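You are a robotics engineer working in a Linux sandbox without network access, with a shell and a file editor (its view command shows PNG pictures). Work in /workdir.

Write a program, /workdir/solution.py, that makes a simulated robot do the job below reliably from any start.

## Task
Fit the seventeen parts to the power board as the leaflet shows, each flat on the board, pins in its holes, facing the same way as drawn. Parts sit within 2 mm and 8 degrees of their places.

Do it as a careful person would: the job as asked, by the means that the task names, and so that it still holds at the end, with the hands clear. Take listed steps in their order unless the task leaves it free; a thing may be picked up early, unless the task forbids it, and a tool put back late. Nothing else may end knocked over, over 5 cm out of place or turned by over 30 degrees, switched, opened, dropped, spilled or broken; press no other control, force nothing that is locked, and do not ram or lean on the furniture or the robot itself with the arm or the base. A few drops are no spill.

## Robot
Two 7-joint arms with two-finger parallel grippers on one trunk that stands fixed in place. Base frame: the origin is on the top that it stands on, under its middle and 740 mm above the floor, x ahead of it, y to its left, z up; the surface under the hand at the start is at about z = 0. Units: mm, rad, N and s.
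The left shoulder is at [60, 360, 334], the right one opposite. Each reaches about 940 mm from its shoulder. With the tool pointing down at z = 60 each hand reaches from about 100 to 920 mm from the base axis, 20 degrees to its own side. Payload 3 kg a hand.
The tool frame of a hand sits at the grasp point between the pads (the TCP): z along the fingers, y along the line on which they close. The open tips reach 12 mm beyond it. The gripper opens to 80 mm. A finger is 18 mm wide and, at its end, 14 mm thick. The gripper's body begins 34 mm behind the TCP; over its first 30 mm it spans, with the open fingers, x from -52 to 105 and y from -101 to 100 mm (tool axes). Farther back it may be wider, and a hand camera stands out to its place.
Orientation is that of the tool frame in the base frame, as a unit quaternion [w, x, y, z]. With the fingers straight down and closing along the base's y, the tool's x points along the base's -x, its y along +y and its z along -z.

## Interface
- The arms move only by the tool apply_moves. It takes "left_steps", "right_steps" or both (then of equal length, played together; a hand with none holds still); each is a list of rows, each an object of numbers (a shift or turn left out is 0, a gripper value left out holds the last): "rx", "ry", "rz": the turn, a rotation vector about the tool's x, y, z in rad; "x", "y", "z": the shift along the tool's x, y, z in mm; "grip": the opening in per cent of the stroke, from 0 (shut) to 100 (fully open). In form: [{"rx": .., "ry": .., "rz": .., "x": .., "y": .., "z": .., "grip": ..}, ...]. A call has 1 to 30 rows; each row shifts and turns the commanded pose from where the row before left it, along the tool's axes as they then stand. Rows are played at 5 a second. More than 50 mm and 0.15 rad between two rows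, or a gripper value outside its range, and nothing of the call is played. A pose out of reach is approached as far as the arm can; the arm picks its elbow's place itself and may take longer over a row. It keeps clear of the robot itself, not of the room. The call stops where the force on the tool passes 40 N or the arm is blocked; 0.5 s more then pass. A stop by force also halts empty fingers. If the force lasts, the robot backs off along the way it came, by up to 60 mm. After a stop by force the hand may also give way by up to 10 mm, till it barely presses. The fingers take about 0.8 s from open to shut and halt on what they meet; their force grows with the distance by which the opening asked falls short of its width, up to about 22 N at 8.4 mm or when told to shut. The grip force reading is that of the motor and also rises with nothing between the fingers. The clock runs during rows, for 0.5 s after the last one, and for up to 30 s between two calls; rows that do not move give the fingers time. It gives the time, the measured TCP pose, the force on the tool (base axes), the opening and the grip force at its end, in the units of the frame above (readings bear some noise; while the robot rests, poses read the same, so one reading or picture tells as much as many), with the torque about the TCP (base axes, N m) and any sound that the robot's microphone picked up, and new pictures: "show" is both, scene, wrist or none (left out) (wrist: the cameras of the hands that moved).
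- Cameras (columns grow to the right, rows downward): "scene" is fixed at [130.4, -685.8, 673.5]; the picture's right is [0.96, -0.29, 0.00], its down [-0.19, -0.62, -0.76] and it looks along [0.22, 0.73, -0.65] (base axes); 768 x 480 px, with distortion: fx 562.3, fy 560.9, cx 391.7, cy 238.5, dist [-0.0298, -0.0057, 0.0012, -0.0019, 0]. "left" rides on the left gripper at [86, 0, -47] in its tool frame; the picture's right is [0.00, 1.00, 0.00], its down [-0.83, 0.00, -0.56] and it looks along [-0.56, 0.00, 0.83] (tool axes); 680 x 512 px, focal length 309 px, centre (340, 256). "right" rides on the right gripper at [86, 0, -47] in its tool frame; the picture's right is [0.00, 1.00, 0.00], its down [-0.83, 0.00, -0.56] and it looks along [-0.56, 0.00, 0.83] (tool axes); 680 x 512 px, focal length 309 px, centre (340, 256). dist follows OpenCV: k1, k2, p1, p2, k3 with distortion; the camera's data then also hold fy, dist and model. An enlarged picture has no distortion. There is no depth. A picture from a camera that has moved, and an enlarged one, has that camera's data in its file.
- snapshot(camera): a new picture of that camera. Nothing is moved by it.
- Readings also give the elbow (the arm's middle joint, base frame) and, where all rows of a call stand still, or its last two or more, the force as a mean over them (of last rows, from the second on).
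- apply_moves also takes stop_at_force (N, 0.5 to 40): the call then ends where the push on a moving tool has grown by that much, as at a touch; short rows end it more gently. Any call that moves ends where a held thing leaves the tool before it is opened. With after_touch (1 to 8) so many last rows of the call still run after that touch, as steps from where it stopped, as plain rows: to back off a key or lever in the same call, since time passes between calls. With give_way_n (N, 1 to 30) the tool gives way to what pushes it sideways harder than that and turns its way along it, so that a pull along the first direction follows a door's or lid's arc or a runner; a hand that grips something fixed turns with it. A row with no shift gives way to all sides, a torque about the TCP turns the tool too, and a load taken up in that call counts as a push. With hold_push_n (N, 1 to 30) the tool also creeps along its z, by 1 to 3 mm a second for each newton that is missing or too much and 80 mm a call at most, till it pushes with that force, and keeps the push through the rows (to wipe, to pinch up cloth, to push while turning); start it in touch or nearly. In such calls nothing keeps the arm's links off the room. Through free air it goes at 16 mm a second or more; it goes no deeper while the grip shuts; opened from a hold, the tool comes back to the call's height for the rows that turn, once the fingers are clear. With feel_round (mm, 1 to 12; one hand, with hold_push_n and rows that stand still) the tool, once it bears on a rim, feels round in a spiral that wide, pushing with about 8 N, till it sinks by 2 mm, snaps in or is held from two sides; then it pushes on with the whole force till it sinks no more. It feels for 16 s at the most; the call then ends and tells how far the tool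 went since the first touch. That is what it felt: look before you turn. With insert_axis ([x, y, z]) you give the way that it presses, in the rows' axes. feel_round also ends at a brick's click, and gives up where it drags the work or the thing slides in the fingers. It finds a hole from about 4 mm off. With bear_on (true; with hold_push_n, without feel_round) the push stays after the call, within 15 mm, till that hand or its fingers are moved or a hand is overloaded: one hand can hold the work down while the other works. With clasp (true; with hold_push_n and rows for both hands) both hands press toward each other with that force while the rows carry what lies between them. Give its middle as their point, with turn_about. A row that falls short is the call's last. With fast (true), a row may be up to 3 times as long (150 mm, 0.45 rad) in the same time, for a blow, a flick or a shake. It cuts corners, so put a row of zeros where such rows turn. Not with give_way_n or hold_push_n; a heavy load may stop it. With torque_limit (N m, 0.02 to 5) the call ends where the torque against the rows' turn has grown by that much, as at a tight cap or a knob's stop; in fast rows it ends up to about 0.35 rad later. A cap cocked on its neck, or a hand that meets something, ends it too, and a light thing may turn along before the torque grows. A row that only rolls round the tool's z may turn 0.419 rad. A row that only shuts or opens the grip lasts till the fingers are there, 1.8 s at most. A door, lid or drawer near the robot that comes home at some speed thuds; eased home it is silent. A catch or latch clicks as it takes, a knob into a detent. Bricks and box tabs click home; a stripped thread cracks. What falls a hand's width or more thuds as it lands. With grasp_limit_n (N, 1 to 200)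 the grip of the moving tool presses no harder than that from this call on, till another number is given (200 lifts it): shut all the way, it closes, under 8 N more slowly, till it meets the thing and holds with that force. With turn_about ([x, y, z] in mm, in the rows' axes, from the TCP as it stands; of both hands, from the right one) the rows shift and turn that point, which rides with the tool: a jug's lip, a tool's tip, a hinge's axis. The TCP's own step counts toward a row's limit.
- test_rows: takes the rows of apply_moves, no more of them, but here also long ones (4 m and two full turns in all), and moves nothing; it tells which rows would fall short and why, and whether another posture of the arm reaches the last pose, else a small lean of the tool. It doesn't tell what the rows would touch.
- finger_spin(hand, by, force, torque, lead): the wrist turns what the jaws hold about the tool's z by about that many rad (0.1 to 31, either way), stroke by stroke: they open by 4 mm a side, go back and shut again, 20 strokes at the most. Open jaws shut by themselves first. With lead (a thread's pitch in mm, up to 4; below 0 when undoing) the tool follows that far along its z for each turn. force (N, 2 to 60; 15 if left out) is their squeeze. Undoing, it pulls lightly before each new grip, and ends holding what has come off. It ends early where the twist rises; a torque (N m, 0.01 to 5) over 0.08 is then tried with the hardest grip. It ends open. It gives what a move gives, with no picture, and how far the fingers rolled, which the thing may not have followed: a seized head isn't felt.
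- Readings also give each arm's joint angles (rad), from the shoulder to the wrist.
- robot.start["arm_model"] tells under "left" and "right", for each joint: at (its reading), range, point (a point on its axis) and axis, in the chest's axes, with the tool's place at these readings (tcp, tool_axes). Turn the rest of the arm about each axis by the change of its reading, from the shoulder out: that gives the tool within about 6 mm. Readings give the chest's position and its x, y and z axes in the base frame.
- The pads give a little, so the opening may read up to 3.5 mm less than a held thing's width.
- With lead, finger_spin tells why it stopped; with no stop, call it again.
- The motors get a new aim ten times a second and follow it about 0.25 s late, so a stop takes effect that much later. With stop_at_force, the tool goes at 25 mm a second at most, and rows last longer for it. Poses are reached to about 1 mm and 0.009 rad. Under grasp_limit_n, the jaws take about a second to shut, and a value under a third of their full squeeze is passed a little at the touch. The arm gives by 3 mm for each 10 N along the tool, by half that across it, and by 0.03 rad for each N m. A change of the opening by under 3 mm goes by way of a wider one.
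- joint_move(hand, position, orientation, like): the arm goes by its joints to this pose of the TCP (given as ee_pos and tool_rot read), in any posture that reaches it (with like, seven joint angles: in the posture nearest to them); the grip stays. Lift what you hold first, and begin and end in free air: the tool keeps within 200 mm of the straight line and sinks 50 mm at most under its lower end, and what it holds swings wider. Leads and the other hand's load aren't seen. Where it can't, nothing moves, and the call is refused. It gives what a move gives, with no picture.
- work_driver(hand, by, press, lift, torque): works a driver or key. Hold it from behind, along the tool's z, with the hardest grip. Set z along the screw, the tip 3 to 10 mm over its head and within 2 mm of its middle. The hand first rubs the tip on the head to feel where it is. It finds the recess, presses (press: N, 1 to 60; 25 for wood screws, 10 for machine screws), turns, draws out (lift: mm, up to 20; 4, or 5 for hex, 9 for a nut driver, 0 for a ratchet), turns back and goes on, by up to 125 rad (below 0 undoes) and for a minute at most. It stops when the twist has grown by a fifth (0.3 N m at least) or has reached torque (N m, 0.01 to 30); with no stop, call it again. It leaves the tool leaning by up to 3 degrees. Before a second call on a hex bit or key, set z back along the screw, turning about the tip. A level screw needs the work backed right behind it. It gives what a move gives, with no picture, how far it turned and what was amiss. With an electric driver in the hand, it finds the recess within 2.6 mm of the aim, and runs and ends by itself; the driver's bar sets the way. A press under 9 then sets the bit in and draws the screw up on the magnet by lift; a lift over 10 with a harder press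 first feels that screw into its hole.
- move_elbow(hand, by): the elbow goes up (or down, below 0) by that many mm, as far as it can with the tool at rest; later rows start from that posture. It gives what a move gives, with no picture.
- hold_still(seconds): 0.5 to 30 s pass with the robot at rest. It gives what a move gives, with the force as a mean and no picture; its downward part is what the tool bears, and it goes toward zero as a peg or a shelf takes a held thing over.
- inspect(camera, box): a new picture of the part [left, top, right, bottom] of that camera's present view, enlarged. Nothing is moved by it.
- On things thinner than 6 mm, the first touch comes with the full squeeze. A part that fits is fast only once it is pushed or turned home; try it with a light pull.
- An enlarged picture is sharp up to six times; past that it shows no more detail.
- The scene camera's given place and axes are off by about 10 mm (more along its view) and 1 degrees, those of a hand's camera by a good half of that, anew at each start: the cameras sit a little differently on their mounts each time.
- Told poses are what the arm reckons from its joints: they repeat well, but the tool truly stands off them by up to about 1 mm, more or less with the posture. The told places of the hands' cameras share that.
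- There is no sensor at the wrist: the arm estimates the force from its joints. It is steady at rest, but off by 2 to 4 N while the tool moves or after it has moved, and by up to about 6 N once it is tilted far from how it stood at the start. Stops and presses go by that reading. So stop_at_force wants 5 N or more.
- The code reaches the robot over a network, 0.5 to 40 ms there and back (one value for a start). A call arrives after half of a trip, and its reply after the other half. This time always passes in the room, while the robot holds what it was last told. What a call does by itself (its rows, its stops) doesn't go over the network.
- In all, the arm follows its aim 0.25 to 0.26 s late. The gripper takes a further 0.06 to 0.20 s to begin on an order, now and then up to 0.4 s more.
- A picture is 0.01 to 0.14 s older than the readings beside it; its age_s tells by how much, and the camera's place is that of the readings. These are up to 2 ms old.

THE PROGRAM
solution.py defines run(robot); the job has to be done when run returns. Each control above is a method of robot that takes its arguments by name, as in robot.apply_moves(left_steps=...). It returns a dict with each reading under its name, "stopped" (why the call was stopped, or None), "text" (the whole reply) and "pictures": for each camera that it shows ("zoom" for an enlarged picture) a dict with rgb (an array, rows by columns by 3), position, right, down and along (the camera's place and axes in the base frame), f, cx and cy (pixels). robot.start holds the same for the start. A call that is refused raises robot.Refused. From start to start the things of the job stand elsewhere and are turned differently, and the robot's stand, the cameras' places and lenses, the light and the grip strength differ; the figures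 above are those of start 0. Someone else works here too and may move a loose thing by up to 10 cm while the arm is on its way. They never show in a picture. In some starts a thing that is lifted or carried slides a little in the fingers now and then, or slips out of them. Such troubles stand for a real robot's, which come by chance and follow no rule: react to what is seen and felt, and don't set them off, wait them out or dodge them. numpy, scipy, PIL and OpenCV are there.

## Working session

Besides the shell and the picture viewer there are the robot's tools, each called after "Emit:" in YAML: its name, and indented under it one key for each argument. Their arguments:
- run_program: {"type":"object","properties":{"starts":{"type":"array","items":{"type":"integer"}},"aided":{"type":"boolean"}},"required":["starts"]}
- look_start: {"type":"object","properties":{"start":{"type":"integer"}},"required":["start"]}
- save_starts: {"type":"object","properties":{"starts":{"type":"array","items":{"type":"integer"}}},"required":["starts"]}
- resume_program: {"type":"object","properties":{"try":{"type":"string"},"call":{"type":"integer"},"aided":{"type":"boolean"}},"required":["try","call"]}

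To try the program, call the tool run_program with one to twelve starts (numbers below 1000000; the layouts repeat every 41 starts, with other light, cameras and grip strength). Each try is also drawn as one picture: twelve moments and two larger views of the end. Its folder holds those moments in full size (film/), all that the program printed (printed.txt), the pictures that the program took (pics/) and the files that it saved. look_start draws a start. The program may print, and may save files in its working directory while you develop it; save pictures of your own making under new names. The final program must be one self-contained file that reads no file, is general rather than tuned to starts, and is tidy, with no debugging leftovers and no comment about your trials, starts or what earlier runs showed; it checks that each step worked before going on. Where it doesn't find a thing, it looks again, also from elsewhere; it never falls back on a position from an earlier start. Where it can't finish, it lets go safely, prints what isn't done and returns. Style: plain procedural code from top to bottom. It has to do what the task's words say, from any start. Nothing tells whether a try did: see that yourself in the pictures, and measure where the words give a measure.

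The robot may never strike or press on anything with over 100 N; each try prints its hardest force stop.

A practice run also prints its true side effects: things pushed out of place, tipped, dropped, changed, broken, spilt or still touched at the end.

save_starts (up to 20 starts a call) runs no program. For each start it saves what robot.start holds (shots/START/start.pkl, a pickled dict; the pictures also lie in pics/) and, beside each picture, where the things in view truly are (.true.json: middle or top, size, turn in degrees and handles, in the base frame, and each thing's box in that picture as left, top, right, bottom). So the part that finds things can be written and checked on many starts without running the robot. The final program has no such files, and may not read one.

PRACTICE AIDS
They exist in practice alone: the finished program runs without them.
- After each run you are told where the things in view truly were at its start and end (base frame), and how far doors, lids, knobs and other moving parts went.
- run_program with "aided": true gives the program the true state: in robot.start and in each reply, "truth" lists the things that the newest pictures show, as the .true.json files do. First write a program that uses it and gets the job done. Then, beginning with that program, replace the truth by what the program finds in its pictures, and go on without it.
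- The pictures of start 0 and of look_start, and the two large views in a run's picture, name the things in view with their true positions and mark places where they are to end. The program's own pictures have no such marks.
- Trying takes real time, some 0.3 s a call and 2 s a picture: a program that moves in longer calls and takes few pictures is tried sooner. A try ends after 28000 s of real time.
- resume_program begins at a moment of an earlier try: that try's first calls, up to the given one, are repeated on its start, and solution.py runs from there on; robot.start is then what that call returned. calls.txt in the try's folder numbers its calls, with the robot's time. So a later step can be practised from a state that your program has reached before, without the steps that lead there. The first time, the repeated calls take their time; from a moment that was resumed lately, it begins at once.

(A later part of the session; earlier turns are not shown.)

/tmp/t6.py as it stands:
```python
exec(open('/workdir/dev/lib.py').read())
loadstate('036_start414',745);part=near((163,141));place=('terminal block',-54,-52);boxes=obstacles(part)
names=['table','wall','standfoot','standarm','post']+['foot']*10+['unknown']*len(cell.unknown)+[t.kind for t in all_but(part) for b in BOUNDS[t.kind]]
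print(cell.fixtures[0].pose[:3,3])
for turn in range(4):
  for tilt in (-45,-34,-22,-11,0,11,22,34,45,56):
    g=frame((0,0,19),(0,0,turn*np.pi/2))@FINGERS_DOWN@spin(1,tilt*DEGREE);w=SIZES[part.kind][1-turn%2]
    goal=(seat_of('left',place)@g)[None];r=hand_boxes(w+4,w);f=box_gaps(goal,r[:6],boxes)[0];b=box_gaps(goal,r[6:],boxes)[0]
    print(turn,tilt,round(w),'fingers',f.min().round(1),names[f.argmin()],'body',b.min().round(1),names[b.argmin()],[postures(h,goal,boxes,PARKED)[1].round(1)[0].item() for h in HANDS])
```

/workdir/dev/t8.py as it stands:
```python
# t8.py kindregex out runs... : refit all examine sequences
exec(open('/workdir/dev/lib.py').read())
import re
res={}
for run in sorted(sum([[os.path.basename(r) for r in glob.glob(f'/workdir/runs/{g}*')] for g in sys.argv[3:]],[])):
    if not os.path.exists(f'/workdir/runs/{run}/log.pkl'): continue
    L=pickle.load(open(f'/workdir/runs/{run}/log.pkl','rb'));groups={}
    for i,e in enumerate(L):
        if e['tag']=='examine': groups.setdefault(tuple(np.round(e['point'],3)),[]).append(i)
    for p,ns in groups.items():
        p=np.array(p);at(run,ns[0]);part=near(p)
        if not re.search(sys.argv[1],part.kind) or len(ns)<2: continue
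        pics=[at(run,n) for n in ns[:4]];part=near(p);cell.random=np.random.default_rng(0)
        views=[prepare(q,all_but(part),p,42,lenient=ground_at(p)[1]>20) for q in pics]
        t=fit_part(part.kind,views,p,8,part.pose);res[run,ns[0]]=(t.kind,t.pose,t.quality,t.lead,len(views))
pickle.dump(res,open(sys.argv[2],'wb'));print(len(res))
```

```bash
cd /workdir; cat src/70_handle.py src/80_run.py
```

```text
# ---------------------------------------------------------------- handling the parts

def touch_down(hand, goal, step=5.0):
    """Moves the tool slowly to the goal, stopping at a touch; tells how far short of it the tool ends."""
    slide(hand, goal, step, stop_at_force=7)
    return apart(tool(hand), goal)[0]


def hover(hand, goal, part, before):
    """Takes the tool through free air to a pose near the part's work."""
    joints, effort = postures(hand, goal[None], obstacles(part), before)
    return bool(np.isfinite(effort[0])) and go(hand, joints[0])


def widest_opening(pose, span, boxes):
    """How far the fingers may open round a part there while they keep about as far off other things as off it."""
    def gaps(margin):
        return box_gaps(np.array([pose, raised(pose, 12)]), finger_boxes(span + 2 * margin), boxes).min(0)

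    roomy = [margin for margin in (3, 4, 5.5, 7) if np.all(gaps(margin) > np.minimum(gaps(2.2) - 0.3, 0.6 * margin))]
    return span + 2 * max(roomy, default=2.2)


def glance(hand, part, pose):
    """A fine view of a part near the fingers, taken from where the hand is."""
    point = apply(pose, MIDDLES[part.kind])
    return prepare(take_picture(hand, point, 85), all_but(part), point, 40, 0.3, True)


def holes_seen(hand, pad):
    """How many holes of the pad show as they would if it lay flat, about where it is known to be."""
    return fit_holes(take_picture(hand), pad, (5, 5, 0.1, 1e-4, 1e-4, 0.05))[1] if pad else 0


def lift_out(hand, pad, holes):
    """Lifts the gripped part and tells whether it came free; where the pad comes up too, sets it down and pries."""
    start, part = cell.aim[hand], cell.load[hand]
    for prying in (True,) if is_stuck(part) else (False, True):
        if prying:
            slide(hand, pried(part, start, width_of(hand))[0], 0.35)
        slide(hand, frame((0, 0, 12)) @ cell.aim[hand], 6)
        slide(hand, frame((0, 0, 40)) @ start, 14)
        if holes < 5 or width_of(hand) < 4 or holes_seen(hand, pad) > holes / 3:
            return True
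        touch_down(hand, start)
    return False


def held_view(hand):
    """A fine view of the held part, in the tool's axes."""
    view = glance(hand, cell.load[hand], tool(hand) @ cell.load[hand].in_hand)
    view.tool = np.eye(4)
    return view


def find_skew(hand, turn):
    """Finds how much is left of the turn by which the held part lay askew between the fingers."""
    part, views = cell.load[hand], [held_view(hand)]
    shifts = grid(range(-4, 5, 2), [0], range(-4, 5, 2), np.linspace(0, 1, 6))
    seeds = nudged(part.kind, part.in_hand, np.c_[shifts[:, :3], shifts[:, 3:] * turn])
    part.in_hand = search(part.kind, seeds, views, np.array([1, 0.3, 1, 0.02, 0.02, 0.02]), False)[0]


def pick_up(hand, part, plan):
    """Grips the part as planned and lifts it; tells whether the hand holds it."""
    way, pick, pad = plan.way, plan.way.held @ plan.grasp, pad_under(part)
    opening = widest_opening(pick, way.span, obstacles(part))
    set_grip(hand, opening)
    if not hover(hand, raised(pick, HOVER), part, way.joints):
        return False
    view = glance(hand, part, part.pose)
    seen = polish(part.kind, part.pose, [view], (0.3, 0.3, 0.1, 0.003, 0.003, 0.01), (4, 3, 2, 1.5, 1))
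    shift = apply(seen, MIDDLES[part.kind]) - middle_of(part)
    shown = spots_of(view, apply(inverse(camera_of(view)) @ seen, cell.models[part.kind].body).T[None])[1].mean()
    if quality_of(part.kind, seen, [view]) < (0.2 - 0.05 * tries_at(part)) * shown or length(shift) > 3.5:
        return False
    pick, holes = frame(shift) @ pick, holes_seen(hand, pad)
    slide(hand, raised(pick, 22), 8)
    if touch_down(hand, pick) < 3 or touch_down(hand, pick) < min(3 + 2 * tries_at(part), 7):
        if cell.reading["stopped"]:
            slide(hand, raised(tool(hand), 1.2))
        part.in_hand, planned = inverse(tool(hand)) @ pick @ inverse(plan.grasp), inverse(plan.grasp)
        set_grip(hand, 0)
        # The planned width takes in pins that the finger passes by.
        excess, skew = width_of(hand) + 0.8 - way.width, turn_of(part.pose @ inverse(way.held)) @ pick[:3, :3]
        part.in_hand[1, 3] = planned[1, 3] + planned[1, 2] * min(excess, 0) / 2
        if -3 - PIN_LENGTH * abs(planned[1, 2]) < excess < max(way.span - way.width + 1, 3):
            cell.load[hand], part.views = part, []
            if lift_out(hand, pad, holes):
                if excess > 0.6 and length(skew) > 0.1:
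                    find_skew(hand, skew)
                return still_holds(hand)
            cell.load[hand] = None
        set_grip(hand, max(opening, width_of(hand) + 5))
    slide(hand, raised(pick, 45), 12)
    look_again(middle_of(part))
    return False


def still_holds(hand):
    """Tells whether the part is still between the fingers; if it is not, looks for it."""
    part = cell.load[hand]
    if part is None or width_of(hand) > 4 and not cell.reading["stopped"]:
        return part is not None
    set_grip(hand, 0)
    if width_of(hand) > 4:
        return True
    cell.load[hand], part.pose = None, frame((*tool(hand)[:2, 3], 0))
    look_again(middle_of(part))
    return False


def held_pose(kind, before, view, down):
    """A part's pose in the fingers as the view shows it, and whether it has slid or turned there."""
    shifts = grid(np.arange(-8, 8.1, 0.5), [0], np.arange(-8, 8.1, 0.5), [0], [0], [0])
    kept = polish(kind, before, [view], (0.25, 0.3, 0.25, 0.002, 0.008, 0.002), (4, 3, 2, 1.5, 1))
    shifted = nudged(kind, before, shifts)
    merits = np.divide(*agreement(kind, shifted, [view], 2))
    downward = unit(shifts[:, :3]) @ unit(down + (0, 0, 1)) > 0.8
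    sagged = shifted[np.where(downward, merits - 0.008 * length(shifts), -1).argmax()]
    slid = shifted[(merits - 0.025 * length(shifts)).argmax()]
    turns = grid(range(-8, 9, 2), [0], range(-8, 17, 2), [0], np.radians(range(-30, 31, 6)), [0])
    turned = search(kind, nudged(kind, before, turns), [view], np.array([1.5, 0.5, 1.5, 0, 0.1, 0]), False)[0]
    poses = np.array([kept] + [polish(kind, pose, [view], (shift, 0.3, shift, turn / 4, turn, turn / 4))
                               for pose, shift, turn in ((sagged, 0.4, 0.008), (slid, 0.4, 0.008), (turned, 2.0, 0.1))])
    # In the hand's shadow the paints may be far off, so the edges alone have to speak for a change as well.
    outlined = SimpleNamespace(**vars(view) | {"evidence": 0 * view.evidence})
    qualities, edges = (np.divide(*agreement(kind, poses, [own], 3)) for own in (view, outlined))
    doubts = (0, 0.03, 0.03, 0.15) + np.minimum(0.03 * mismatch(kind, poses, kept)[0], (0, 0.07, 0.15, 0.15))
    credible = (qualities > 0.22) & (edges > edges[0] + (0, 0, 0.03, 0.03))
    index = np.argmax((qualities - qualities[0] - doubts) * credible)
    return poses[index], index > 0


def measure_hold(hand):
    """Finds from a picture how the part sits in the fingers; tells whether it has slid or turned there."""
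    part = cell.load[hand]
    kind, view = part.kind, held_view(hand)
    part.in_hand, moved = held_pose(kind, part.in_hand, view, -tool(hand)[2, :3])
    part.views = [view] + part.views * (not moved)
    if kind == "buzzer":
        part.in_hand = best_of(kind, part.in_hand @ spin(2, np.radians(np.arange(-90, 90, 3))), part.views)
    elif kind == "can capacitor":
        part.in_hand = rolled_can(part.in_hand, part.views[:3], 25)[0]
    return moved


def let_go(hand):
    """Opens the fingers as far as there is room, and lifts them off the part."""
    part, pose = cell.load[hand], tool(hand)
    set_grip(hand, widest_opening(pose, width_of(hand) + 1, obstacles(part)))
    cell.load[hand], part.pose, part.laid = None, pose @ part.in_hand, part.laid + 1
    slide(hand, raised(pose, HOVER), 9)


def abandon(hand):
    """Lowers the held part onto whatever is below it, and lets it go there."""
    touch_down(hand, frame((0, 0, -tool(hand)[2, 3])) @ tool(hand))
    let_go(hand)


def set_down(hand, plan):
    """Lays the held part on the foam as planned; tells whether it did."""
    part = cell.load[hand]
    cell.tried.append(plan.release)
    if not hover(hand, raised(plan.release, HOVER), part, plan.joints):
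        return False
    slide(hand, raised(plan.release, 22), 8)
    touch_down(hand, plan.release)
    let_go(hand)
    part.pose = lowered(part.kind, levelled(part.kind, part.pose)[None])[0]
    return True


def feel_for_holes(hand):
    """Rubs the held part's pins round on what they stand on; tells whether they were felt to sink by their length."""
    before = tool(hand)
    cell.reading = cell.robot.apply_moves(**{hand + "_steps": [{"z": 0.0}] * 4}, hold_push_n=8, feel_round=3,
                                          insert_axis=(-before[2, :3]).tolist())
    cell.aim[hand] = tool(hand)
    return "sank" in str(cell.reading["stopped"]) and abs((before - tool(hand))[2, 3] - PIN_LENGTH) < 1.5


def pins_are_in(hand, seat, depth, play):
    """Whether the tips of the held part's pins are at least that deep, and within the play of the seat's holes."""
    part = cell.load[hand]
    tips = cell.models[part.kind].tips
    found = apply(inverse(seat) @ tool(hand) @ part.in_hand, tips)
    return width_of(hand) > 4 and found[:, 2].max() < -depth and length((found - tips).mean(0)[:2]) < play


def insert(hand, plan):
    """Lines the held part up over its holes and lowers its pins into them; gives the seat if they went in."""
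    def goal_for(seat):
        return seat @ leaned(part.kind, inverse(part.in_hand), plan.lean)

    part, plate, seat = cell.load[hand], plan.target.plate, plan.target.seat
    play = 3.5 if plate.kind == "board" else 18
    cell.tried.append(plan.release)
    if not hover(hand, raised(plan.release, HOVER), part, plan.joints):
        return None
    seat = fit_holes(take_picture(hand), plate, (1, 1, 1, 1e-4, 1e-4, 1e-4))[0] @ inverse(plate.pose) @ seat
    for twist in np.radians((0, 0, 10, -10, 20, -20) if part.kind == "buzzer" else (0, 0)):
        if not still_holds(hand):
            break
        measure_hold(hand)
        goal = goal_for(seat @ spin(2, twist))
        if box_gaps(goal[None], hand_boxes(width_of(hand) + 3), obstacles(part)).min() < -0.5:
            break
        depth = -apply(inverse(seat) @ goal @ part.in_hand, cell.models[part.kind].tips)[:, 2].max() / 2
        if touch_down(hand, frame((0, 0, 7)) @ goal) < 4:
            lag = np.clip((goal - tool(hand))[:2, 3], -1, 1)
            touch_down(hand, frame((*lag, -1.2)) @ goal, 1)
            felt = width_of(hand) > 4 and not pins_are_in(hand, seat, depth, play) and feel_for_holes(hand)
            if felt or pins_are_in(hand, seat, depth, play):
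                # The tool also gets this low where the part has given way in the fingers.
                if not measure_hold(hand) and felt and plate.kind == "board":
                    part.in_hand = inverse(tool(hand)) @ goal_for(seat) @ part.in_hand
                if pins_are_in(hand, seat, depth / 2, play):
                    dragged = (tool(hand) @ part.in_hand - seat)[:2, 3] * (plate.kind == "pad")
                    return frame((*dragged, 0)) @ seat
        slide(hand, frame((0, 0, 24)) @ tool(hand), 6)
    return None


def press_home(hand, plan, seat):
    """Presses a part whose pins are in its holes flat on the board; one that leans is first let sink upright."""
    part = cell.load[hand]
    if plan.lean:
        set_grip(hand, width_of(hand) + 4.5)
        slide(hand, frame((*(seat @ inverse(part.in_hand) - tool(hand))[:2, 3], 0)) @ tool(hand))
        part.in_hand = inverse(tool(hand)) @ seat
        set_grip(hand, 0)
    slide(hand, frame((0, 0, -3.5)) @ tool(hand), 1, stop_at_force=16)
    slide(hand, tool(hand))


def is_seated(kind, seat, views):
    """Whether the views show a part of that kind flat in its seat and facing the right way."""
    poses = np.array([polish(kind, seat, [view], (0.5, 0.5, 0.1, 0.02, 0.02, 0.02)) for view in views])
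    distance, angle = np.median(mismatch(kind, poses, seat), 1)
    quality, turned = np.mean([np.divide(*agreement(kind, pose @ spin(2, [0, np.pi]), [view], 3))
                               for pose, view in zip(poses, views)], 0)
    least = (0.3 if len(views) == 1 else 0.12) - 0.14 * (kind == "heat sink")
    return distance < 2.4 and angle < 6 * DEGREE and quality > max(turned - 0.04, least)


def stand_in_holes(hand, plan, place):
    """Stands the held part in the planned holes of the board or the foam; tells whether it was let go there."""
    part, seat, on_board = cell.load[hand], insert(hand, plan), plan.target.plate.kind == "board"
    if seat is None:
        find_pads_near(hand, plan.target.seat[:3, 3])
        return False
    if on_board:
        press_home(hand, plan, seat)
    let_go(hand)
    part.checked = is_seated(part.kind, seat, [glance(hand, part, seat)]) and apart(seat, plan.target.seat)[0] < 5
    part.pose = seat if part.checked else plan.target.seat
    if on_board and part.checked:
        part.place = place
    elif on_board:
        examine(hand, part)
    return True


def deliver(hand, place):
    """Takes the held part to its place or to the foam; where neither works, lowers it onto what is below it."""
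    for attempt in range(6):
        measure_hold(hand)
        plan = plan_end(hand, place if attempt < 2 else None)
        if plan is None:
            break
        if (stand_in_holes(hand, plan, place) if plan.target else set_down(hand, plan)) or not still_holds(hand):
            return
    abandon(hand)


def move_part(part, place):
    """Takes a part one move nearer to sitting at its place, or to the foam; tells whether there was a way to."""
    plans = {}
    for hand in hands_for(middle_of(part)):
        plans[hand] = plan_move(hand, part, place)
        if plans[hand] and plans[hand].cost < MOVE_COST * (moves_left(part.pose[2, 2]) - 0.3):
            break
    hand = min(plans, key=lambda hand: plans[hand].cost if plans[hand] else np.inf)
    if not part.checked:
        if not examine(hand, part) or part.place:
            return True
        plans[hand] = plan_move(hand, part, place)
    plan, part.checked = plans[hand], False
    if plan and pick_up(hand, part, plan):
        deliver(hand, place)
    elif plan:
        cell.tried.append(plan.way.held @ plan.grasp)
    return plan is not None


# ---------------------------------------------------------------- the job

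def fill(place):
    """Works on the parts of the place's kind until one of them sits there; tells whether that happened."""
    surveys, cell.tried = 0, []
    for _ in range(12):
        if place not in open_places():
            break
        loose = [part for part in cell.parts if not part.place]
        own = sorted((part for part in loose if part.kind == place[0]),
                     key=lambda part: moves_left(part.pose[2, 2]) + 0.3 * tries_at(part) - part.pose[2, 3] / 50)
        if not own:
            surveys += 1
            if surveys > 2:
                break
            survey()
        elif not any(move_part(part, place) for part in own):
            near = sorted(loose, key=lambda part: length(middle_of(part) - middle_of(own[0])))[1:4]
            any(move_part(part, None) for part in near if length(middle_of(part) - middle_of(own[0])) < 60)
    return place not in open_places()


def clear_arm_feet():
    """Takes the parts beside the arms' feet to the foam, since a filled board may bar the way to them."""
    for part in list(cell.parts):
        if any(part is known for known in cell.parts) and length(np.abs(middle_of(part)[:2]) - (60, 360)) < 145:
            move_part(part, None)


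def check_board(side):
    """Looks at that half of the board from three sides, and closely at any part that doesn't seem to sit right."""
    point, pictures = apply(cell.fixtures[0].pose, (58 * side, 0, 12)), []
    hand = hands_for(point)[0]
    for _ in range(3):
        picture = look(hand, point, 170, 230, fresh_view(point, pictures, 58 * DEGREE, 45 * DEGREE))
        pictures += [picture] * (picture is not None)
    for part in [part for part in cell.parts if part.place and part.place[1] * side > 0]:
        views = [prepare(picture, all_but(part), middle_of(part), 40, lenient=True) for picture in pictures]
        if not views or not is_seated(part.kind, seat_of(hand, part.place), views):
            part.checked = False
            examine(hand, part)


def complete(places, sides):
    """Fills those of the places that are open, until a look at these sides of the board shows them all filled."""
    for _ in range(3):
        for place in places:
            fill(place)
        for side in sides:
            check_board(side)
        if not set(places) & set(open_places()):
            break


def run(robot):
    """Finds the board and the parts, then fits and checks the parts step by step."""
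    vars(cell).update(robot=robot, reading=robot.start, random=np.random.default_rng(0), tints={}, boards={}, parts=[],
                      refuted=[], tried=[], load=dict.fromkeys(HANDS), barred={hand: [] for hand in HANDS})
    cell.models = {kind: build_model(kind) for kind in SOLIDS}
    cell.aim = {hand: tool(hand) for hand in HANDS}
    try:
        if any(set_up(y) for y in (-150, -450, 0)):
            survey()
            clear_arm_feet()
            for step in STEPS[:-1]:
                complete(PLACES[:PLACES.index(step[-1]) + 1], [np.sign(step[0][1])])
            complete(PLACES, [-1, 1])
        else:
            print("The board's holes were not found.")
    except robot.Refused as refusal:
        print(f"Gave up, since a call was refused: {refusal}")
    for hand in HANDS:
        if cell.load[hand]:
            abandon(hand)
        park(hand)
    left = [f"{kind} at ({x}, {y})" for kind, x, y in open_places()]
    print("Not fitted: " + ", ".join(left) if left else "All seventeen parts are fitted.")
```

```bash
cd /workdir; cat src/55_find.py; cat dev/lib.py; cat dev/t6.py; cat /tmp/t8.py
```

```text
# ---------------------------------------------------------------- finding the parts

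# The paints that give parts away, the plainest first: how much of it must show, and the kinds that it may mean.
MARKS = {"yellow": (0.3, ["film capacitor", "transformer"]), "blue": (0.25, ["can capacitor"]),
         "copper": (0.2, ["choke"]), "green": (0.3, ["terminal block"]), "red": (0.25, ["red socket"]),
         "ivory": (0.25, ["white socket"]), "metal": (0.17, ["heat sink"]), "black": (0.35, ["relay", "buzzer"])}
WORK_AREA = (290, 535)


def middle_of(part):
    return apply(part.pose, MIDDLES[part.kind])


def in_work_area(point):
    behind, aside, _ = apply(inverse(cell.fixtures[3].pose), point)
    return np.all(np.abs(point - cell.fixtures[0].pose[:3, 3])[:2] < WORK_AREA) and (behind < 2 or abs(aside) > 218)


def hints(picture):
    """The places where the picture shows something that may be a part: its paint, how plainly, and where."""
    view = prepare(picture, all_but(None), on_level(picture, (340, 256), 0), 1000, 0.7)
    scale = view.focal / np.median(view.distance)
    plain = np.isin(view.paints, [PAINT_NAMES.index(name) for name in ("table", "foam")])
    free = ~np.isin(view.paints, [PAINT_NAMES.index(name) for name in ("any", "paper", "drawing")])
    found = []
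    for paint, (least, _) in MARKS.items():
        shown, size = view.evidence[PAINT_NAMES.index(paint)], 5 * scale
        if paint == "metal":
            shown, size = np.where(plain, length(view.fields[2]), 3 * shown), 10 * scale
        heat = cv2.GaussianBlur(np.maximum(shown, 0) * free, (0, 0), size, borderType=cv2.BORDER_CONSTANT)
        heat -= cv2.blur(heat, (int(12 * size),) * 2)
        tops = (heat > 0.6 * least) & (heat == cv2.dilate(heat, np.ones((int(10 * scale) * 2 + 1,) * 2)))
        for row, column in np.argwhere(tops):
            point = camera_of(view)[:3, 3] + unit(rays(view, (column, row))) * (view.distance[row, column] - 12)
            if in_work_area(point):
                found.append((paint, heat[row, column] / least, point))
    return found


def views_of(point, pictures, things, reach=45.0, grain=0.5):
    """Up to three views of the point, all from the hand whose pictures show it best."""
    def room(picture):
        spot = pixels(picture, point)
        return np.minimum(spot, (680, 512) - spot).min()

    hand = max(HANDS, key=lambda hand: sum(np.clip(room(other), 0, 50) for other in pictures if other.hand == hand))
    ranked = sorted((other for other in pictures if other.hand == hand and room(other) > 10), key=room, reverse=True)
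    return [prepare(picture, things, point, reach, grain) for picture in ranked[:3]]


def gap_to(point, things):
    gaps = [point_gaps(apply(inverse(thing.pose), point), BOUNDS[thing.kind]).min() for thing in things]
    return min(gaps, default=np.inf)


def missing(kind):
    return sum(place[0] == kind for place in PLACES) - sum(part.kind == kind for part in cell.parts)


def times_refuted(part):
    return sum(kind == part.kind and length(point - middle_of(part)) < 12 for kind, point in cell.refuted)


def spot_parts(pictures, least):
    """Adds the missing parts that the pictures show, with at least that quality, to the known ones."""
    def belief(part):
        return part.quality - 0.15 * times_refuted(part)

    found = [hint for picture in pictures for hint in hints(picture)]
    tried, doubtful = [], []
    for paint, plainness, point in sorted(found, key=lambda hint: (hint[1] < 1, list(MARKS).index(hint[0]), -hint[1])):
        kinds = MARKS[paint][1]
        known = any(paint == other and length(point - place) < 12 for other, place in tried)
        likely = [part.kind for part in doubtful if belief(part) > 0.25 and plainness < 1]
        if known or not any(missing(kind) > likely.count(kind) for kind in kinds) or gap_to(point, cell.parts) < 5:
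            continue
        tried.append((paint, point))
        views = views_of(point, pictures, all_but(None))
        if views:
            part = max((fit_part(kind, views, point) for kind in kinds), key=lambda part: part.score)
            if in_work_area(middle_of(part)) and times_refuted(part) < 2 + 2 * (part.quality > 0.4):
                (cell.parts if belief(part) > 0.4 and missing(part.kind) else doubtful).append(part)
    for part in sorted(doubtful, key=belief, reverse=True):
        if part.quality > least and missing(part.kind) and gap_to(middle_of(part), cell.parts) > 4:
            cell.parts.append(part)


def survey():
    """Finds the pads and all the loose parts anew, over the whole work area; each time from other places."""
    centre = np.r_[cell.fixtures[0].pose[:2, 3], 10] + cell.random.uniform(-1, 1, 3) * (35, 60, 0) * bool(cell.parts)
    pictures = []
    for row, y in enumerate((420, 210, 0, -210, -420)):
        for x in (-95, 95)[::(-1) ** row]:
            pictures += look_over(centre + (x, y, 0))
        if row % 2:
            pad = cell.fixtures[1 + row // 2]
            find_pad(hands_for(pad.pose[:3, 3])[0], pad)
    cell.parts = [part for part in cell.parts if part.place]
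    spot_parts(pictures, 0.06)


def look_again(point, sure=True):
    """Finds the loose parts near the point anew, and looks everywhere if one that was surely there is then missing."""
    count = len(cell.parts)
    find_pads_near(hands_for(point)[0], point)
    pictures = look_over(point)
    cell.parts = [part for part in cell.parts if part.place or length(middle_of(part) - point) > 60]
    spot_parts(pictures, 0.22)
    if len(cell.parts) < count - (not sure):
        survey()


def seat_of(hand, place):
    """The pose in which a part sits rightly at its place, as that arm reckons."""
    return cell.boards[hand].pose @ frame((*place[1:], 0))


def open_places():
    return [place for place in PLACES if not any(part.place == place for part in cell.parts)]


def place_of(hand, part):
    """The open place at which the part sits, if any; it can only be flat there with all its pins in the holes."""
    for place in open_places():
        pose = inverse(seat_of(hand, place)) @ part.pose
        distance, angle = mismatch(part.kind, pose, np.eye(4))
        flat = pose[2, 3] < 2 and pose[2, 2] > np.cos(7 * DEGREE)
        if place[0] == part.kind and flat and distance < 4 and angle < 25 * DEGREE:
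            return place
    return None


def examine(hand, part):
    """Finds a part's pose from close by, and its place if it sits at one; tells whether it is where it was thought."""
    find_pads_near(hand, middle_of(part))
    point, views, seen, part.place = middle_of(part), [], part, None
    on_board, fitted = ground_at(point)[1] > 20, place_of(hand, part)
    for height in np.radians((58, 52, 42, 42)):
        picture = look(hand, point, 85, 150, fresh_view(point, views, height, 58 * DEGREE), part)
        views += [prepare(picture, all_but(part), point, 42, lenient=on_board)] if picture else []
        if picture and len(views) > 1:
            seen = fit_part(part.kind, views, point, 8, part.pose if fitted else seen.pose)
            plain = seen.quality < 0.1 or seen.lead > 13 and seen.quality > 0.3
            if plain and (not fitted or place_of(hand, seen) and seen.quality > 0.1):
                break
    if seen.quality < (0.05 if fitted and place_of(hand, seen) else 0.15 if times_refuted(part) or part.laid else 0.3):
        cell.refuted += [(part.kind, point)] * (1 + (seen.quality < 0.1))
        look_again(point, part.quality > 0.3)
        return False
    part.pose, part.quality, part.place = seen.pose, seen.quality, place_of(hand, seen)
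    return True


import glob,sys,os,pickle,time,json
os.environ.setdefault('OMP_NUM_THREADS','1');os.environ.setdefault('OPENBLAS_NUM_THREADS','1')
for _f in sorted(glob.glob('/workdir/src/*.py')): exec(compile(open(_f).read(),_f,'exec'))
cv2.setNumThreads(1)
sys.path.insert(0,'/workdir/dev')
from mont import mont
np.set_printoptions(suppress=True,precision=2,linewidth=170)
def init():
    cell.wall=610;cell.barred={h:[] for h in HANDS};cell.refuted=[];cell.tried=[];cell.fixtures=[];cell.parts=[];cell.unknown=[];cell.load={h:None for h in HANDS}
    cell.mounts={h:CAMERA_MOUNT for h in HANDS};cell.tints={h:np.ones(3)*100 for h in HANDS}
    if not hasattr(cell,'models'): cell.models={k:build_model(k) for k in SOLIDS}
    cell.random=np.random.default_rng(0);map_ground()
def loadpics(run):
    out=[]
    for e in pickle.load(open(f'/workdir/runs/{run}/log.pkl','rb')):
        if e['hand'] not in HANDS: continue
        if 'r' in e: cell.reading=e['r'];e['tool']=tool(e['hand']);e['width']=width_of(e['hand'])
        c=e['cam']
        out.append(SimpleNamespace(hand=e['hand'],tool=e['tool'],opening=e['width'],focal=c['f'],centre=np.array([c['cx'],c['cy']])-.5,rgb=cv2.imread(f'/workdir/runs/{run}/'+e['file'])[:,:,::-1].copy(),tag=e['tag'],file=e['file'],e=e))
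    return out
def overlay(pic,things,point=None,reach=32,size=340,color=(255,0,255),bright=1.0):
    im=np.clip(pic.rgb[:,:,::-1]*bright,0,255).astype(np.uint8).copy();z=1;lo=np.zeros(2)
    if point is not None:
        s=pic.focal/apply(inverse(camera_of(pic)),point)[2];z=size/(2*reach*s);lo=pixels(pic,point)-reach*s
        im=cv2.warpAffine(im,np.array([[z,0,-lo[0]*z],[0,z,-lo[1]*z]]),(size,size),flags=cv2.INTER_CUBIC)
    for t in things:
        e=outline(cell.models[t.kind],apply(inverse(t.pose),camera_of(pic)[:3,3]))
        uv=np.round((pixels(pic,apply(t.pose,e[:,:3]))-lo)*z).astype(int)
        ok=(uv>=0).all(1)&(uv[:,0]<im.shape[1])&(uv[:,1]<im.shape[0]);im[uv[ok,1],uv[ok,0]]=color
    return im[::-1,::-1].copy()
def desc(t):
    c=apply(t.pose,[0,0,(SIZES[t.kind][2]-4.5)/2*(t.kind in PINS)])
    return f"{t.kind[:8]:8s} {np.round(c,1)} yaw {np.degrees(np.arctan2(t.pose[1,0],t.pose[0,0])):.1f} tilt {np.degrees(np.arccos(np.clip(t.pose[2,2],-1,1))):.1f}"+(f" s {t.score:.0f} q {t.quality:.2f} lead {t.lead:.0f}" if hasattr(t,'lead') else '')
def label(im,s):
    cv2.putText(im,s,(3,12),0,0.4,(0,255,255),1);return im
NAME={'heat sink':'heat sink','transformer':'transformer','striped relay':'relay','terminal block':'terminal block','can capacitor':'can capacitor','ring choke':'choke','film capacitor':'film capacitor','round buzzer':'buzzer','wide white socket':'white socket','small red socket':'red socket'}
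RUNS={s:f'{"009" if s in(4,9,11) else "010"}_start{s}' for s in range(12)}
def loadrun(run):
    init()
    for k,v in pickle.load(open(f'/workdir/runs/{run}/cell.pkl','rb')).items(): setattr(cell,k,v)
    if not hasattr(cell.fixtures[0],'holes'):
        cell.fixtures[0].holes=holes_for(PLACES)
        for p in cell.fixtures[1:3]: p.pose=p.pose@frame((0,0,18),(0,0,-np.pi/2));p.holes=np.zeros((0,3))
        cell.boards={h:SimpleNamespace(kind='board',pose=b,holes=holes_for(PLACES)) for h,b in cell.boards.items()}
    cell.unknown=cell.unknown[:1];map_ground();return loadpics(run)
def errs(f,t):
    c=apply(f.pose,[0,0,(SIZES[f.kind][2]-4.5)/2]);d=c-t['centre']
    tilt=np.degrees(np.arccos(np.clip(f.pose[2,2],-1,1)))-t.get('tilt',0)
    per=360 if f.kind in POLAR_KINDS else 180
    y=(np.degrees(np.arctan2(f.pose[1,0],f.pose[0,0]))-t['yaw']+per/2)%per-per/2
    return d,tilt,(0 if f.kind=='buzzer' or abs(f.pose[2,0])>.9 else y)
def fake():
    cell.reading={'clock':0}
    for h in HANDS:
        T=links(h,PARKED)[6];x,y,z,w=Rotation.from_matrix(T[:3,:3]).as_quat()
        cell.reading.update({h+'_joint angles':PARKED,h+'_ee_pos':T[:3,3],h+'_tool_rot':[w,x,y,z],h+'_grip_width':80})
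def loadstate(run,n):
    init();d,r=pickle.load(open(f'/workdir/runs/{run}/state{n}.pkl','rb'));vars(cell).update(d);cell.reading=r;map_ground()
_s=open('/workdir/dev/dbg.py').read();exec(_s[_s.index('def pdesc'):].split('\n#--')[0])
def near(p): return min(cell.parts,key=lambda t:length(middle_of(t)[:2]-p[:2]))
def at(run,n):
    "picture n of a run with the known things of that moment"
    if getattr(at,'run',None)!=run:
        init()
        for k,v in pickle.load(open(f'/workdir/runs/{run}/cell.pkl','rb')).items(): setattr(cell,k,v)
        at.run=run;at.L=pickle.load(open(f'/workdir/runs/{run}/log.pkl','rb'));map_ground()
    e=at.L[n];c=e['cam'];cell.parts=list(e['parts'])
    if any(np.abs(f.pose-p).max()>.01 for f,p in zip(cell.fixtures,e['fixtures'])):
        for f,p in zip(cell.fixtures,e['fixtures']): f.pose=p
        map_ground()
    return SimpleNamespace(hand=e['hand'],tool=e['tool'],opening=e['width'],focal=c['f'],centre=np.array([c['cx'],c['cy']])-.5,rgb=cv2.imread(f'/workdir/runs/{run}/'+e['file'])[:,:,::-1].copy(),tag=e['tag'],e=e)
def fit_pad_holes(pad, pictures):
    """Finds which kit's holes a pad has and just where they lie, from the picture that shows it best."""
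    picture = min(pictures, key=lambda picture: length(pixels(picture, pad.pose[:3, 3]) - (340, 256)))
    kits = [SimpleNamespace(kind="pad", pose=pad.pose, holes=holes_for(kit)) for kit in KITS]
    poses, counts = zip(*[fit_holes(picture, kit, (3, 3, 0.1, 1e-4, 1e-4, 0.03)) for kit in kits])
    if max(counts) > 5:
        pad.pose, pad.holes = poses[np.argmax(counts)], kits[np.argmax(counts)].holes

exec(open('/workdir/dev/lib.py').read())
_s=open('/workdir/dev/dbg.py').read();exec(_s[_s.index('def pdesc'):].split('\n#--')[0])
from multiprocessing import Pool
def one(s):
    loadrun(RUNS[s]);cell.fixtures,cell.parts=pickle.load(open(f'/tmp/parts{s}.pkl','rb'));map_ground();fake();out=[]
    for f in cell.parts: f.laid=False;cell.tried=[];f.place=None
    for pl in PLACES:
        f=[f for f in cell.parts if f.kind==pl[0] and not f.place][0];t0=time.time();r=[];bc=99
        for h in hands_for(middle_of(f)):
            p=plan_move(h,f,pl);r.append(h[0]+' '+pdesc(p));bc=min(bc,p.cost-7*max(moves_left(f.pose[2,2])-2,0) if p else 99)
            ideal=p is not None and ((p.target.plate.kind=='pad') if p.target else moves_left(p.rest.up[2]))<moves_left(f.pose[2,2])
            if ideal: break
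        out.append((s,ideal,p,f"{s} {f.kind[:8]:8s} {middle_of(f).round()} t{np.degrees(np.arccos(f.pose[2,2])):.0f} {r} {time.time()-t0:.1f}s",time.time()-t0,bc))
        f.pose=seat_of('left',pl);f.place=pl
    return out
S=[int(a) for a in sys.argv[2:]] or range(12)
R=sum(Pool(2).map(one,S,1),[])
for r in R:
    if sys.argv[1]=='all' or sys.argv[1]=='bad' and not r[1] or r[5]>21: print(r[3])
print(len(R),sum(r[1] for r in R),np.mean([r[4] for r in R]))
exec(open('/workdir/dev/lib.py').read())
from multiprocessing import Pool
def cross(f,V):
    m=cell.models['heat sink'];cell.models['x']=SimpleNamespace(**vars(m)|dict(edges=m.edges[np.abs(m.edges[:,5])<.5]));MIDDLES['x']=MIDDLES['heat sink']
    return np.mean([quality_of('x',polish(f.kind,f.pose,[v],(0.1,0.1,0.1,1e-3,1e-3,1e-3),(3,2,1)),[v]) for v in V]),quality_of('x',f.pose,V)
def one(a):
    run,lo=a;L=pickle.load(open(f'runs/{run}/log.pkl','rb'));N=[n for n in range(lo,lo+40) if L[n]['tag']=='survey'][:20]
    P=[at(run,n) for n in N];at(run,N[-1]+1)
    cell.parts=[t for t in cell.parts if t.kind!='heat sink' or abs(t.pose[2,3]-24)<2 and t.pose[2,2]>.99]
    T=[t['centre'] for n in range(lo,N[-1]) for t in L[n]['truth'] if t['name']=='heat sink' and t['centre'][2]<39] if not lo else [(280,-24,23)]
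    H=sorted([h for p in P for h in hints(p) if h[0]=='metal'],key=lambda h:-h[1]);R=[];tr=[]
    for _,pl,pt in H:
        if any(length(pt-q)<12 for q in tr) or gap_to(pt,cell.parts)<5: continue
        tr.append(pt)
        if len(tr)>(45 if lo else 6) and min(length(pt-t) for t in T)>20: continue
        V=views_of(pt,P,all_but(None))
        if not V: continue
        f=fit_part('heat sink',V,pt);W=[prepare(p,all_but(None),pt,45,.5,True) for p in P if any(p.tool is v.tool for v in V)]
        R.append((run,lo,min(length(middle_of(f)-t) for t in T),middle_of(f),pl,f.quality,*cross(f,V),quality_of(f.kind,f.pose,W),*cross(f,W)))
    return R
A=[('036_start412',n) for n in(282,310,344,378)]+[(r,0) for r in sorted(os.listdir('runs')) if r[:3] in('033','034','036')]
pickle.dump(sum(Pool(2).map(one,A,1),[]),open('/tmp/sink.pkl','wb'))
```

```bash
cd /workdir; cat dev/dbg.py; cat dev/lg.sh; ls runs/036_start414 | grep state | tr '\n' ' '; grep -n -E "^-- move|plan" runs/036_start414/dbg.txt | cut -c1-260 | sed -n 1,90p
```

```text
# ---- development layer
import pickle, time, os
np.set_printoptions(suppress=True, precision=1, linewidth=170)
cv2.setNumThreads(1)
class _Stop(BaseException): pass
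_MOUNT={};_LIMIT=[1500];_LOG=[];_TAG=['x'];_TRUTH=[[]]
def dbg(*a):
    with open('dbg.txt','a') as f: print(f"[{cell.reading['clock']:.0f}|{time.process_time():.0f}|{len(_LOG)}]",*a,file=f)
_take=take_picture
def take_picture(hand,point=None,span=0.0):
    p=_take(hand,point,span);n=len(_LOG);p.number=n
    cv2.imwrite(f'v{n:03d}.png',p.rgb[:,:,::-1],[cv2.IMWRITE_PNG_COMPRESSION,1])
    _LOG.append(dict(tag=_TAG[0],hand=hand,cam=dict(f=p.focal,cx=p.centre[0]+.5,cy=p.centre[1]+.5),file=f'v{n:03d}.png',tool=p.tool,width=p.opening,point=point,span=span,truth=_TRUTH[0],clock=cell.reading['clock'],load=cell.load[hand] and (cell.load[hand].kind,cell.load[hand].in_hand.copy()),fixtures=[t.pose.copy() for t in cell.fixtures],
        parts=[SimpleNamespace(kind=t.kind,pose=t.pose.copy(),doubt=t.doubt) for t in cell.parts if t is not cell.load[hand]]))
    _save()
    return p
def _save():
    pickle.dump(_LOG,open('log.pkl','wb'))
    pickle.dump({k:getattr(cell,k) for k in('mounts','tints','boards','fixtures','wall','unknown')},open('cell.pkl','wb'))
class _Spy:
    def __init__(s,r): s.r=r;s.Refused=r.Refused;s.start=r.start;s.n=0
    def __getattr__(s,name):
        def f(**k):
            s.n+=1
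            if cell.reading['clock']>_LIMIT[0]: raise _Stop()
            try: r=getattr(s.r,name)(**k)
            except s.Refused as e:
                dbg('REFUSED',s.n,name,str(e)[:60],k.get('hand'),'hand' in k and np.round(joints_of(k['hand']),2).tolist(),np.round(k.get('like',0),2).tolist(),np.round(k.get('position',0)).tolist());raise
            if r.get('truth'): _TRUTH[0]=r['truth']
            if r.get('stopped') and ('stop_at_force' not in k or '40' in str(r['stopped'])) and 'feel_round' not in k: dbg('STOPPED',s.n,name,str(r['stopped'])[:200])
            if r.get('stopped'):
                with open('stops.txt','a') as f_: print(s.n,round(r['clock']),_TAG[0],r['stopped'],r.get('left_contact_force'),r.get('right_contact_force'),[l for l in r['text'].split('\n') if l.startswith('stops so')],file=f_)
            return r
        return f
_settle=settle
def settle(hand,goal):
    ok=_settle(hand,goal)
    if not ok and not cell.reading['stopped']: dbg('SHORT',cell.robot.n,hand,np.round(apart(tool(hand),goal),2).tolist(),goal[:3,3],np.round(joints_of(hand),2).tolist(),[l[:200] for l in cell.reading['text'].split('\n') if not l.startswith(('left','right','chest','clock','stops so'))])
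    return ok
def pdesc(p):
    if p is None: return 'None'
    k=p.way.held@p.grasp;t=np.degrees(np.arctan2(p.grasp[2,0],-p.grasp[2,2]))
    return f"{p.target.plate.kind.upper() if p.target else 'lay%d'%moves_left(p.rest.up[2])} c{p.cost:.1f} w{p.way.width:.0f}/{p.way.span:.0f} t{np.degrees(np.arcsin(k[2,0])):.0f},{np.degrees(np.arcsin(k[2,1])):.0f}"+(f">{t+np.degrees(p.lean):.0f} l{np.degrees(p.lean):.0f}" if p.target else f">{np.degrees(p.rest.tilt):.0f}")
#--
def _d(t,pose=None):
    pose=t.pose if pose is None else pose
    return f"{t.kind[:6]}{apply(pose,MIDDLES[t.kind]).round().astype(int).tolist()}t{np.degrees(np.arccos(np.clip(pose[2,2],-1,1))):.0f}y{np.degrees(np.arctan2(pose[1,0],pose[0,0])):.0f}"
def _delta(kind,a,b): return np.r_[apply(a,MIDDLES[kind])-apply(b,MIDDLES[kind]),np.degrees(turn_of(a@inverse(b)))].round(1).tolist()
def _wrap(name,after,before=None):
    f=globals()[name]
    def g(*a,**k):
        old=_TAG[0];_TAG[0]=name;pre=before(*a) if before else None
        r=f(*a,**k);_TAG[0]=old
        m=after(r,pre,*a)
        if m is not None: dbg(name,m)
        return r
    globals()[name]=g
_FIT=[None];_Q=[]
_wrap('fit_part',lambda r,p,*a:_FIT.__setitem__(0,r))
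_wrap('quality_of',lambda r,p,*a:_Q.append(round(float(r),2)))
_wrap('survey',lambda r,p:f"{len(cell.parts)} missing {[k for k in PINS if missing(k)]} weak {[(_d(t),round(float(t.quality),2)) for t in cell.parts if t.quality<.3]}")
_wrap('look_again',lambda r,p,pt,*a:f"{pt.round()} {len(cell.parts)} new {[_d(t) for t in cell.parts if not any(t is o for o in p)]}",lambda *a:list(cell.parts))
_wrap('examine',lambda r,p,h,t:f"{r} {h[0]} {_d(t)} q{_FIT[0].quality:.2f} l{_FIT[0].lead:.0f} moved {np.round(mismatch(t.kind,t.pose,p)*np.array([1,57.3])).tolist()} {_err(t.kind,t.pose)}",lambda h,t:t.pose.copy())
_wrap('pick_up',lambda r,p,h,t,pl:f"{r} #{p} {pdesc(pl)} q{_Q} w{width_of(h)}",lambda *a:(_Q.clear(),cell.robot.n)[1])
_NAME={'heat sink':'heat sink','transformer':'transformer','striped relay':'relay','terminal block':'terminal block','can capacitor':'can capacitor','ring choke':'choke','film capacitor':'film capacitor','round buzzer':'buzzer','wide white socket':'white socket','small red socket':'red socket'}
def _err(kind,pose):
    c=apply(pose,[0,0,(SIZES[kind][2]-4.5)/2]);T=[t for t in _TRUTH[0] if _NAME.get(t['name'])==kind and 'centre' in t]
    if not T: return ''
    t=min(T,key=lambda t:length(c-t['centre']));per=360 if kind in POLAR_KINDS else 180
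    return f"ERR{(c-t['centre']).round(1).tolist()}t{np.degrees(np.arccos(np.clip(pose[2,2],-1,1)))-t.get('tilt',0):.0f}y{(np.degrees(np.arctan2(pose[1,0],pose[0,0]))-t.get('yaw',0)+per/2)%per-per/2:.0f}"
_wrap('measure_hold',lambda r,p,h:f"{_Q} {_delta(cell.load[h].kind,cell.load[h].in_hand,p)} {_err(cell.load[h].kind,tool(h)@cell.load[h].in_hand)}",lambda h:(_Q.clear(),cell.load[h].in_hand.copy())[1])
_wrap('fit_holes',lambda r,p,pic,pl,sl:f"{r[1]} {(r[0]-pl.pose)[:3,3]}" if sl[0]==1 else None)
_wrap('plan_end',lambda r,p,h,pl:pdesc(r))
_wrap('touch_down',lambda r,p,h,g,*a:f"{(tool(h)-g)[:3,3]} F{cell.reading[h+'_contact_force']} {'stop' if 'the force' in str(cell.reading['stopped']) else cell.reading['stopped'] or ''}" if cell.reading['stopped'] or a==(1,) else None)
_wrap('feel_for_holes',lambda r,p,h:f"{(tool(h)-p)[:3,3]} F{cell.reading[h+'_contact_force']} {str(cell.reading['stopped'] or '')[30:70]}",lambda h:tool(h))
_wrap('press_home',lambda r,p,h,pl,s:f"{(tool(h)-p)[:3,3]} F{cell.reading[h+'_contact_force']} w{width_of(h)}",lambda h,*a:tool(h))
_wrap('set_down',lambda r,p,h,pl:f"{r} {_d(p)}",lambda h,pl:cell.load[h])
_wrap('pried',lambda r,p,t,T,w:f'lift {r[1]:.1f} a{np.degrees(apart(T,r[0])[1]):.0f}' if _TAG[0]=='lift_out' else None)
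_wrap('find_pad',lambda r,p,h,pad:f"{h[0]} {pad.pose[1,3]:.0f} {_delta('pad',pad.pose,p)}" if apart(pad.pose,p)[0]>4 else 'LOST' if apart(pad.pose,p)[0]==0 else None,lambda h,pad:pad.pose.copy())
_wrap('holes_seen',lambda r,p,h,pad:pad and r)
_wrap('lift_out',lambda r,p,*a:None if r else 'FAILED')
_wrap('check_board',lambda r,p,s:f'{17-len(open_places())}')
_wrap('insert',lambda r,p,h,pl:'FAILED' if r is None else None)
_wrap('low_way',lambda r,p,h,e:'NONE' if r is None else None)
def _state(part,place):
    d={k:v for k,v in vars(cell).items() if k not in('robot','models','ground','reading')}
    for t in cell.parts: t.views=[]
    pickle.dump((d,cell.reading|{'pictures':{}}),open(f'state{cell.robot.n}.pkl','wb'));dbg('-- move',cell.robot.n,_d(part))
_wrap('move_part',lambda r,p,t,pl:None if r else 'NO PLAN',_state)
_wrap('is_seated',lambda r,p,k,s,v:f"{r} {k[:6]} {np.mean([quality_of(k,polish(k,s,[w],(.5,.5,.1,.02,.02,.02)),[w]) for w in v]):.2f} {_err(k,s)}")
_wrap('fill',lambda r,p,pl:f"==== {r} {pl}" if p else None,lambda pl:pl in open_places())
_wrap('find_skew',lambda r,p,h,t:f"{np.degrees(t).round()} {_delta(cell.load[h].kind,cell.load[h].in_hand,p)}",lambda h,t:cell.load[h].in_hand.copy())
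_wrap('find_way',lambda r,p,h,e:None if r is not None else f"NONE {h} {np.round(joints_of(h),2).tolist()} {np.round(e,2).tolist()} {tool(h)[:3,3]} {links(h,e)[6,:3,3]}")
_wrap('calibrate',lambda r,p,h,g:f"{r} {h} {(inverse(CAMERA_MOUNT)@cell.mounts[h])[:3,3]} {cell.boards[h].pose[:3,3]}")
_run=run
def run(robot):
    try: _run(_Spy(robot))
    except _Stop: print('limit')
    print(round(cell.reading['clock']),round(time.process_time()),len(_LOG))

def _resume(robot,run,n):
    d,r=pickle.load(open(f'/workdir/runs/{run}/state{n}.pkl','rb'));vars(cell).update(d)
    cell.robot=robot;robot.n=n;cell.reading=robot.start;cell.models={k:build_model(k) for k in SOLIDS};map_ground()
def _near(*p): return min(cell.parts,key=lambda t:length(middle_of(t)[:2]-p))
#!/bin/bash
# lg.sh run [from-time] [to-time] [exclude]
awk -F'[][|]' -v a=${2:-0} -v b=${3:-99999} '$2>=a&&$2<=b' /workdir/runs/$1/dbg.txt | sed -e 's/, /,/g' -e 's/|[0-9]*|/|/' -e 's/it found no way there; nothing moved//' -e 's/; the commanded.*//' -e 's/  */ /g' | grep -v -E "${4:-measure_hold|examine True|plan_end|fit_holes|is_seated True}" | cut -c1-${5:-170}
state1017.pkl state1040.pkl state1063.pkl state1083.pkl state1103.pkl state1127.pkl state1151.pkl state1188.pkl state119.pkl state1217.pkl state1307.pkl state1328.pkl state1349.pkl state1372.pkl state1392.pkl state1414.pkl state1435.pkl state1456.pkl state1480.pkl state150.pkl state1503.pkl state1569.pkl state1594.pkl state1624.pkl state1654.pkl state1688.pkl state1711.pkl state1734.pkl state1757.pkl state1778.pkl state1799.pkl state1820.pkl state1845.pkl state1868.pkl state188.pkl state233.pkl state271.pkl state304.pkl state335.pkl state376.pkl state407.pkl state448.pkl state476.pkl state509.pkl state535.pkl state576.pkl state602.pkl state629.pkl state662.pkl state689.pkl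 state722.pkl state745.pkl state768.pkl state789.pkl state810.pkl state831.pkl state851.pkl state872.pkl state903.pkl state926.pkl state949.pkl state970.pkl state993.pkl 8:[199|78|38] plan_end lay2 c15.5 w9/9 t45,-1>-34
14:[245|80|42] plan_end BOARD c2.2 w16/16 t-23,1>-23 l0
27:[302|84|51] plan_end BOARD c5.3 w10/10 t52,-1>-34 l6
40:[362|90|61] plan_end lay2 c16.6 w17/17 t-11,-1>48
49:[405|92|66] plan_end lay2 c21.3 w14/14 t-41,-2>-34
55:[443|96|71] plan_end PAD c21.7 w14/14 t-26,-0>53 l-15
64:[476|99|77] plan_end BOARD c7.4 w14/14 t-34,-0>-22 l12
82:[536|102|91] plan_end lay2 c14.2 w23/23 t-3,-0>-19
88:[564|104|96] plan_end BOARD c3.6 w22/22 t53,-1>-32 l6
100:[607|107|105] plan_end lay2 c14.2 w22/22 t-17,-0>-16
112:[689|115|116] plan_end lay2 c14.2 w22/22 t-6,0>-5
118:[728|119|121] plan_end PAD c12.9 w22/22 t59,0>-30 l0
127:[767|121|127] plan_end BOARD c2.0 w23/23 t-0,0>-0 l0
142:[804|125|138] plan_end lay2 c14.2 w22/22 t-0,0>-1
156:[875|135|152] plan_end lay2 c14.2 w22/22 t19,-0>19
162:[907|139|157] plan_end PAD c13.1 w22/22 t-33,1>47 l-9
171:[947|147|163] plan_end PAD c24.7 w13/13 t34,-0>34 l-0
180:[982|156|169] plan_end PAD c31.6 w13/13 t-22,0>-22 l0
189:[1011|165|175] plan_end PAD c38.8 w22/22 t-11,0>-11 l0
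198:[1040|173|181] plan_end PAD c46.1 w22/22 t11,0>11 l-0
208:[1081|181|187] plan_end PAD c53.3 w13/13 t-1,0>-1 l0
217:[1107|189|193] plan_end PAD c61.5 w22/22 t-34,0>-34 l0
226:[1136|196|199] plan_end PAD c68.1 w13/13 t-0,0>-0 l0
235:[1163|205|205] plan_end PAD c76.1 w22/22 t11,0>11 l-0
248:[1212|214|214] plan_end PAD c80.7 w13/13 t34,-0>34 l-0
257:[1248|222|220] plan_end PAD c87.6 w13/13 t-22,0>-22 l0
266:[1275|230|226] plan_end PAD c95.0 w23/23 t23,-0>23 l-0
275:[1310|237|232] plan_end PAD c102.3 w23/23 t-23,-0>-23 l0
284:[1345|245|238] plan_end PAD c109.3 w13/13 t-0,0>-0 l0
293:[1377|251|244] plan_end PAD c117.5 w23/23 t46,0>46 l-0
302:[1410|259|250] plan_end PAD c124.1 w13/13 t-0,0>-0 l0
311:[1435|267|256] plan_end PAD c131.2 w22/22 t11,-0>11 l-0
320:[1464|275|262] plan_end PAD c138.3 w23/23 t-0,-0>-0 l0
329:[1500|283|268] plan_end PAD c146.9 w22/22 t-34,-0>-34 l0
338:[1536|291|274] plan_end PAD c154.0 w13/13 t23,0>23 l-0
347:[1571|298|280] plan_end lay2 c161.5 w13/13 t56,0>-34
359:[1632|304|288] plan_end lay2 c168.5 w13/13 t3,-2>-3
367:[1670|310|293] plan_end PAD c13.6 w12/12 t61,0>-28 l6
376:[1700|311|298] plan_end PAD c16.2 w12/12 t60,0>-28 l6
384:[1730|312|303] plan_end PAD c19.0 w12/12 t60,0>-28 l6
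394:[1788|320|309] plan_end PAD c179.3 w13/13 t34,0>34 l-0
403:[1816|327|315] plan_end PAD c187.0 w23/23 t45,0>45 l-0
412:[1849|335|321] plan_end PAD c193.9 w22/22 t-22,0>-22 l0
421:[1874|342|327] plan_end PAD c201.2 w13/13 t-1,0>-1 l0
430:[1906|350|333] plan_end PAD c208.1 w22/22 t12,-0>12 l-0
440:[1953|358|339] plan_end PAD c216.0 w22/22 t11,0>11 l-0
449:[1980|365|345] plan_end PAD c223.5 w13/13 t-1,-0>-1 l0
458:[2015|373|351] plan_end PAD c231.5 w22/22 t-34,-0>-34 l0
467:[2046|381|357] plan_end lay2 c238.5 w13/13 t57,-0>-33
475:[2088|387|362] plan_end BOARD c7.1 w13/13 t44,-1>-39 l6
509:[2282|423|401] plan_end PAD c12.2 w13/13 t34,0>34 l-0
519:[2318|430|407] plan_end PAD c18.5 w13/13 t-23,-0>-23 l0
528:[2352|438|413] plan_end PAD c26.4 w23/23 t46,-0>46 l-0
537:[2384|447|419] plan_end PAD c33.2 w22/22 t-11,0>-11 l0
546:[2413|455|425] plan_end PAD c40.6 w13/13 t-0,0>-0 l0
555:[2446|463|431] plan_end PAD c47.3 w23/23 t-0,0>-0 l0
564:[2476|471|437] plan_end PAD c55.4 w13/13 t-1,0>-1 l0
573:[2511|480|443] plan_end PAD c63.8 w22/22 t-34,0>-34 l0
582:[2546|487|449] plan_end PAD c70.2 w22/22 t11,-0>11 l-0
593:[2583|490|458] plan_end BOARD c0.9 w29/29 t-1,2>-1 l0
```

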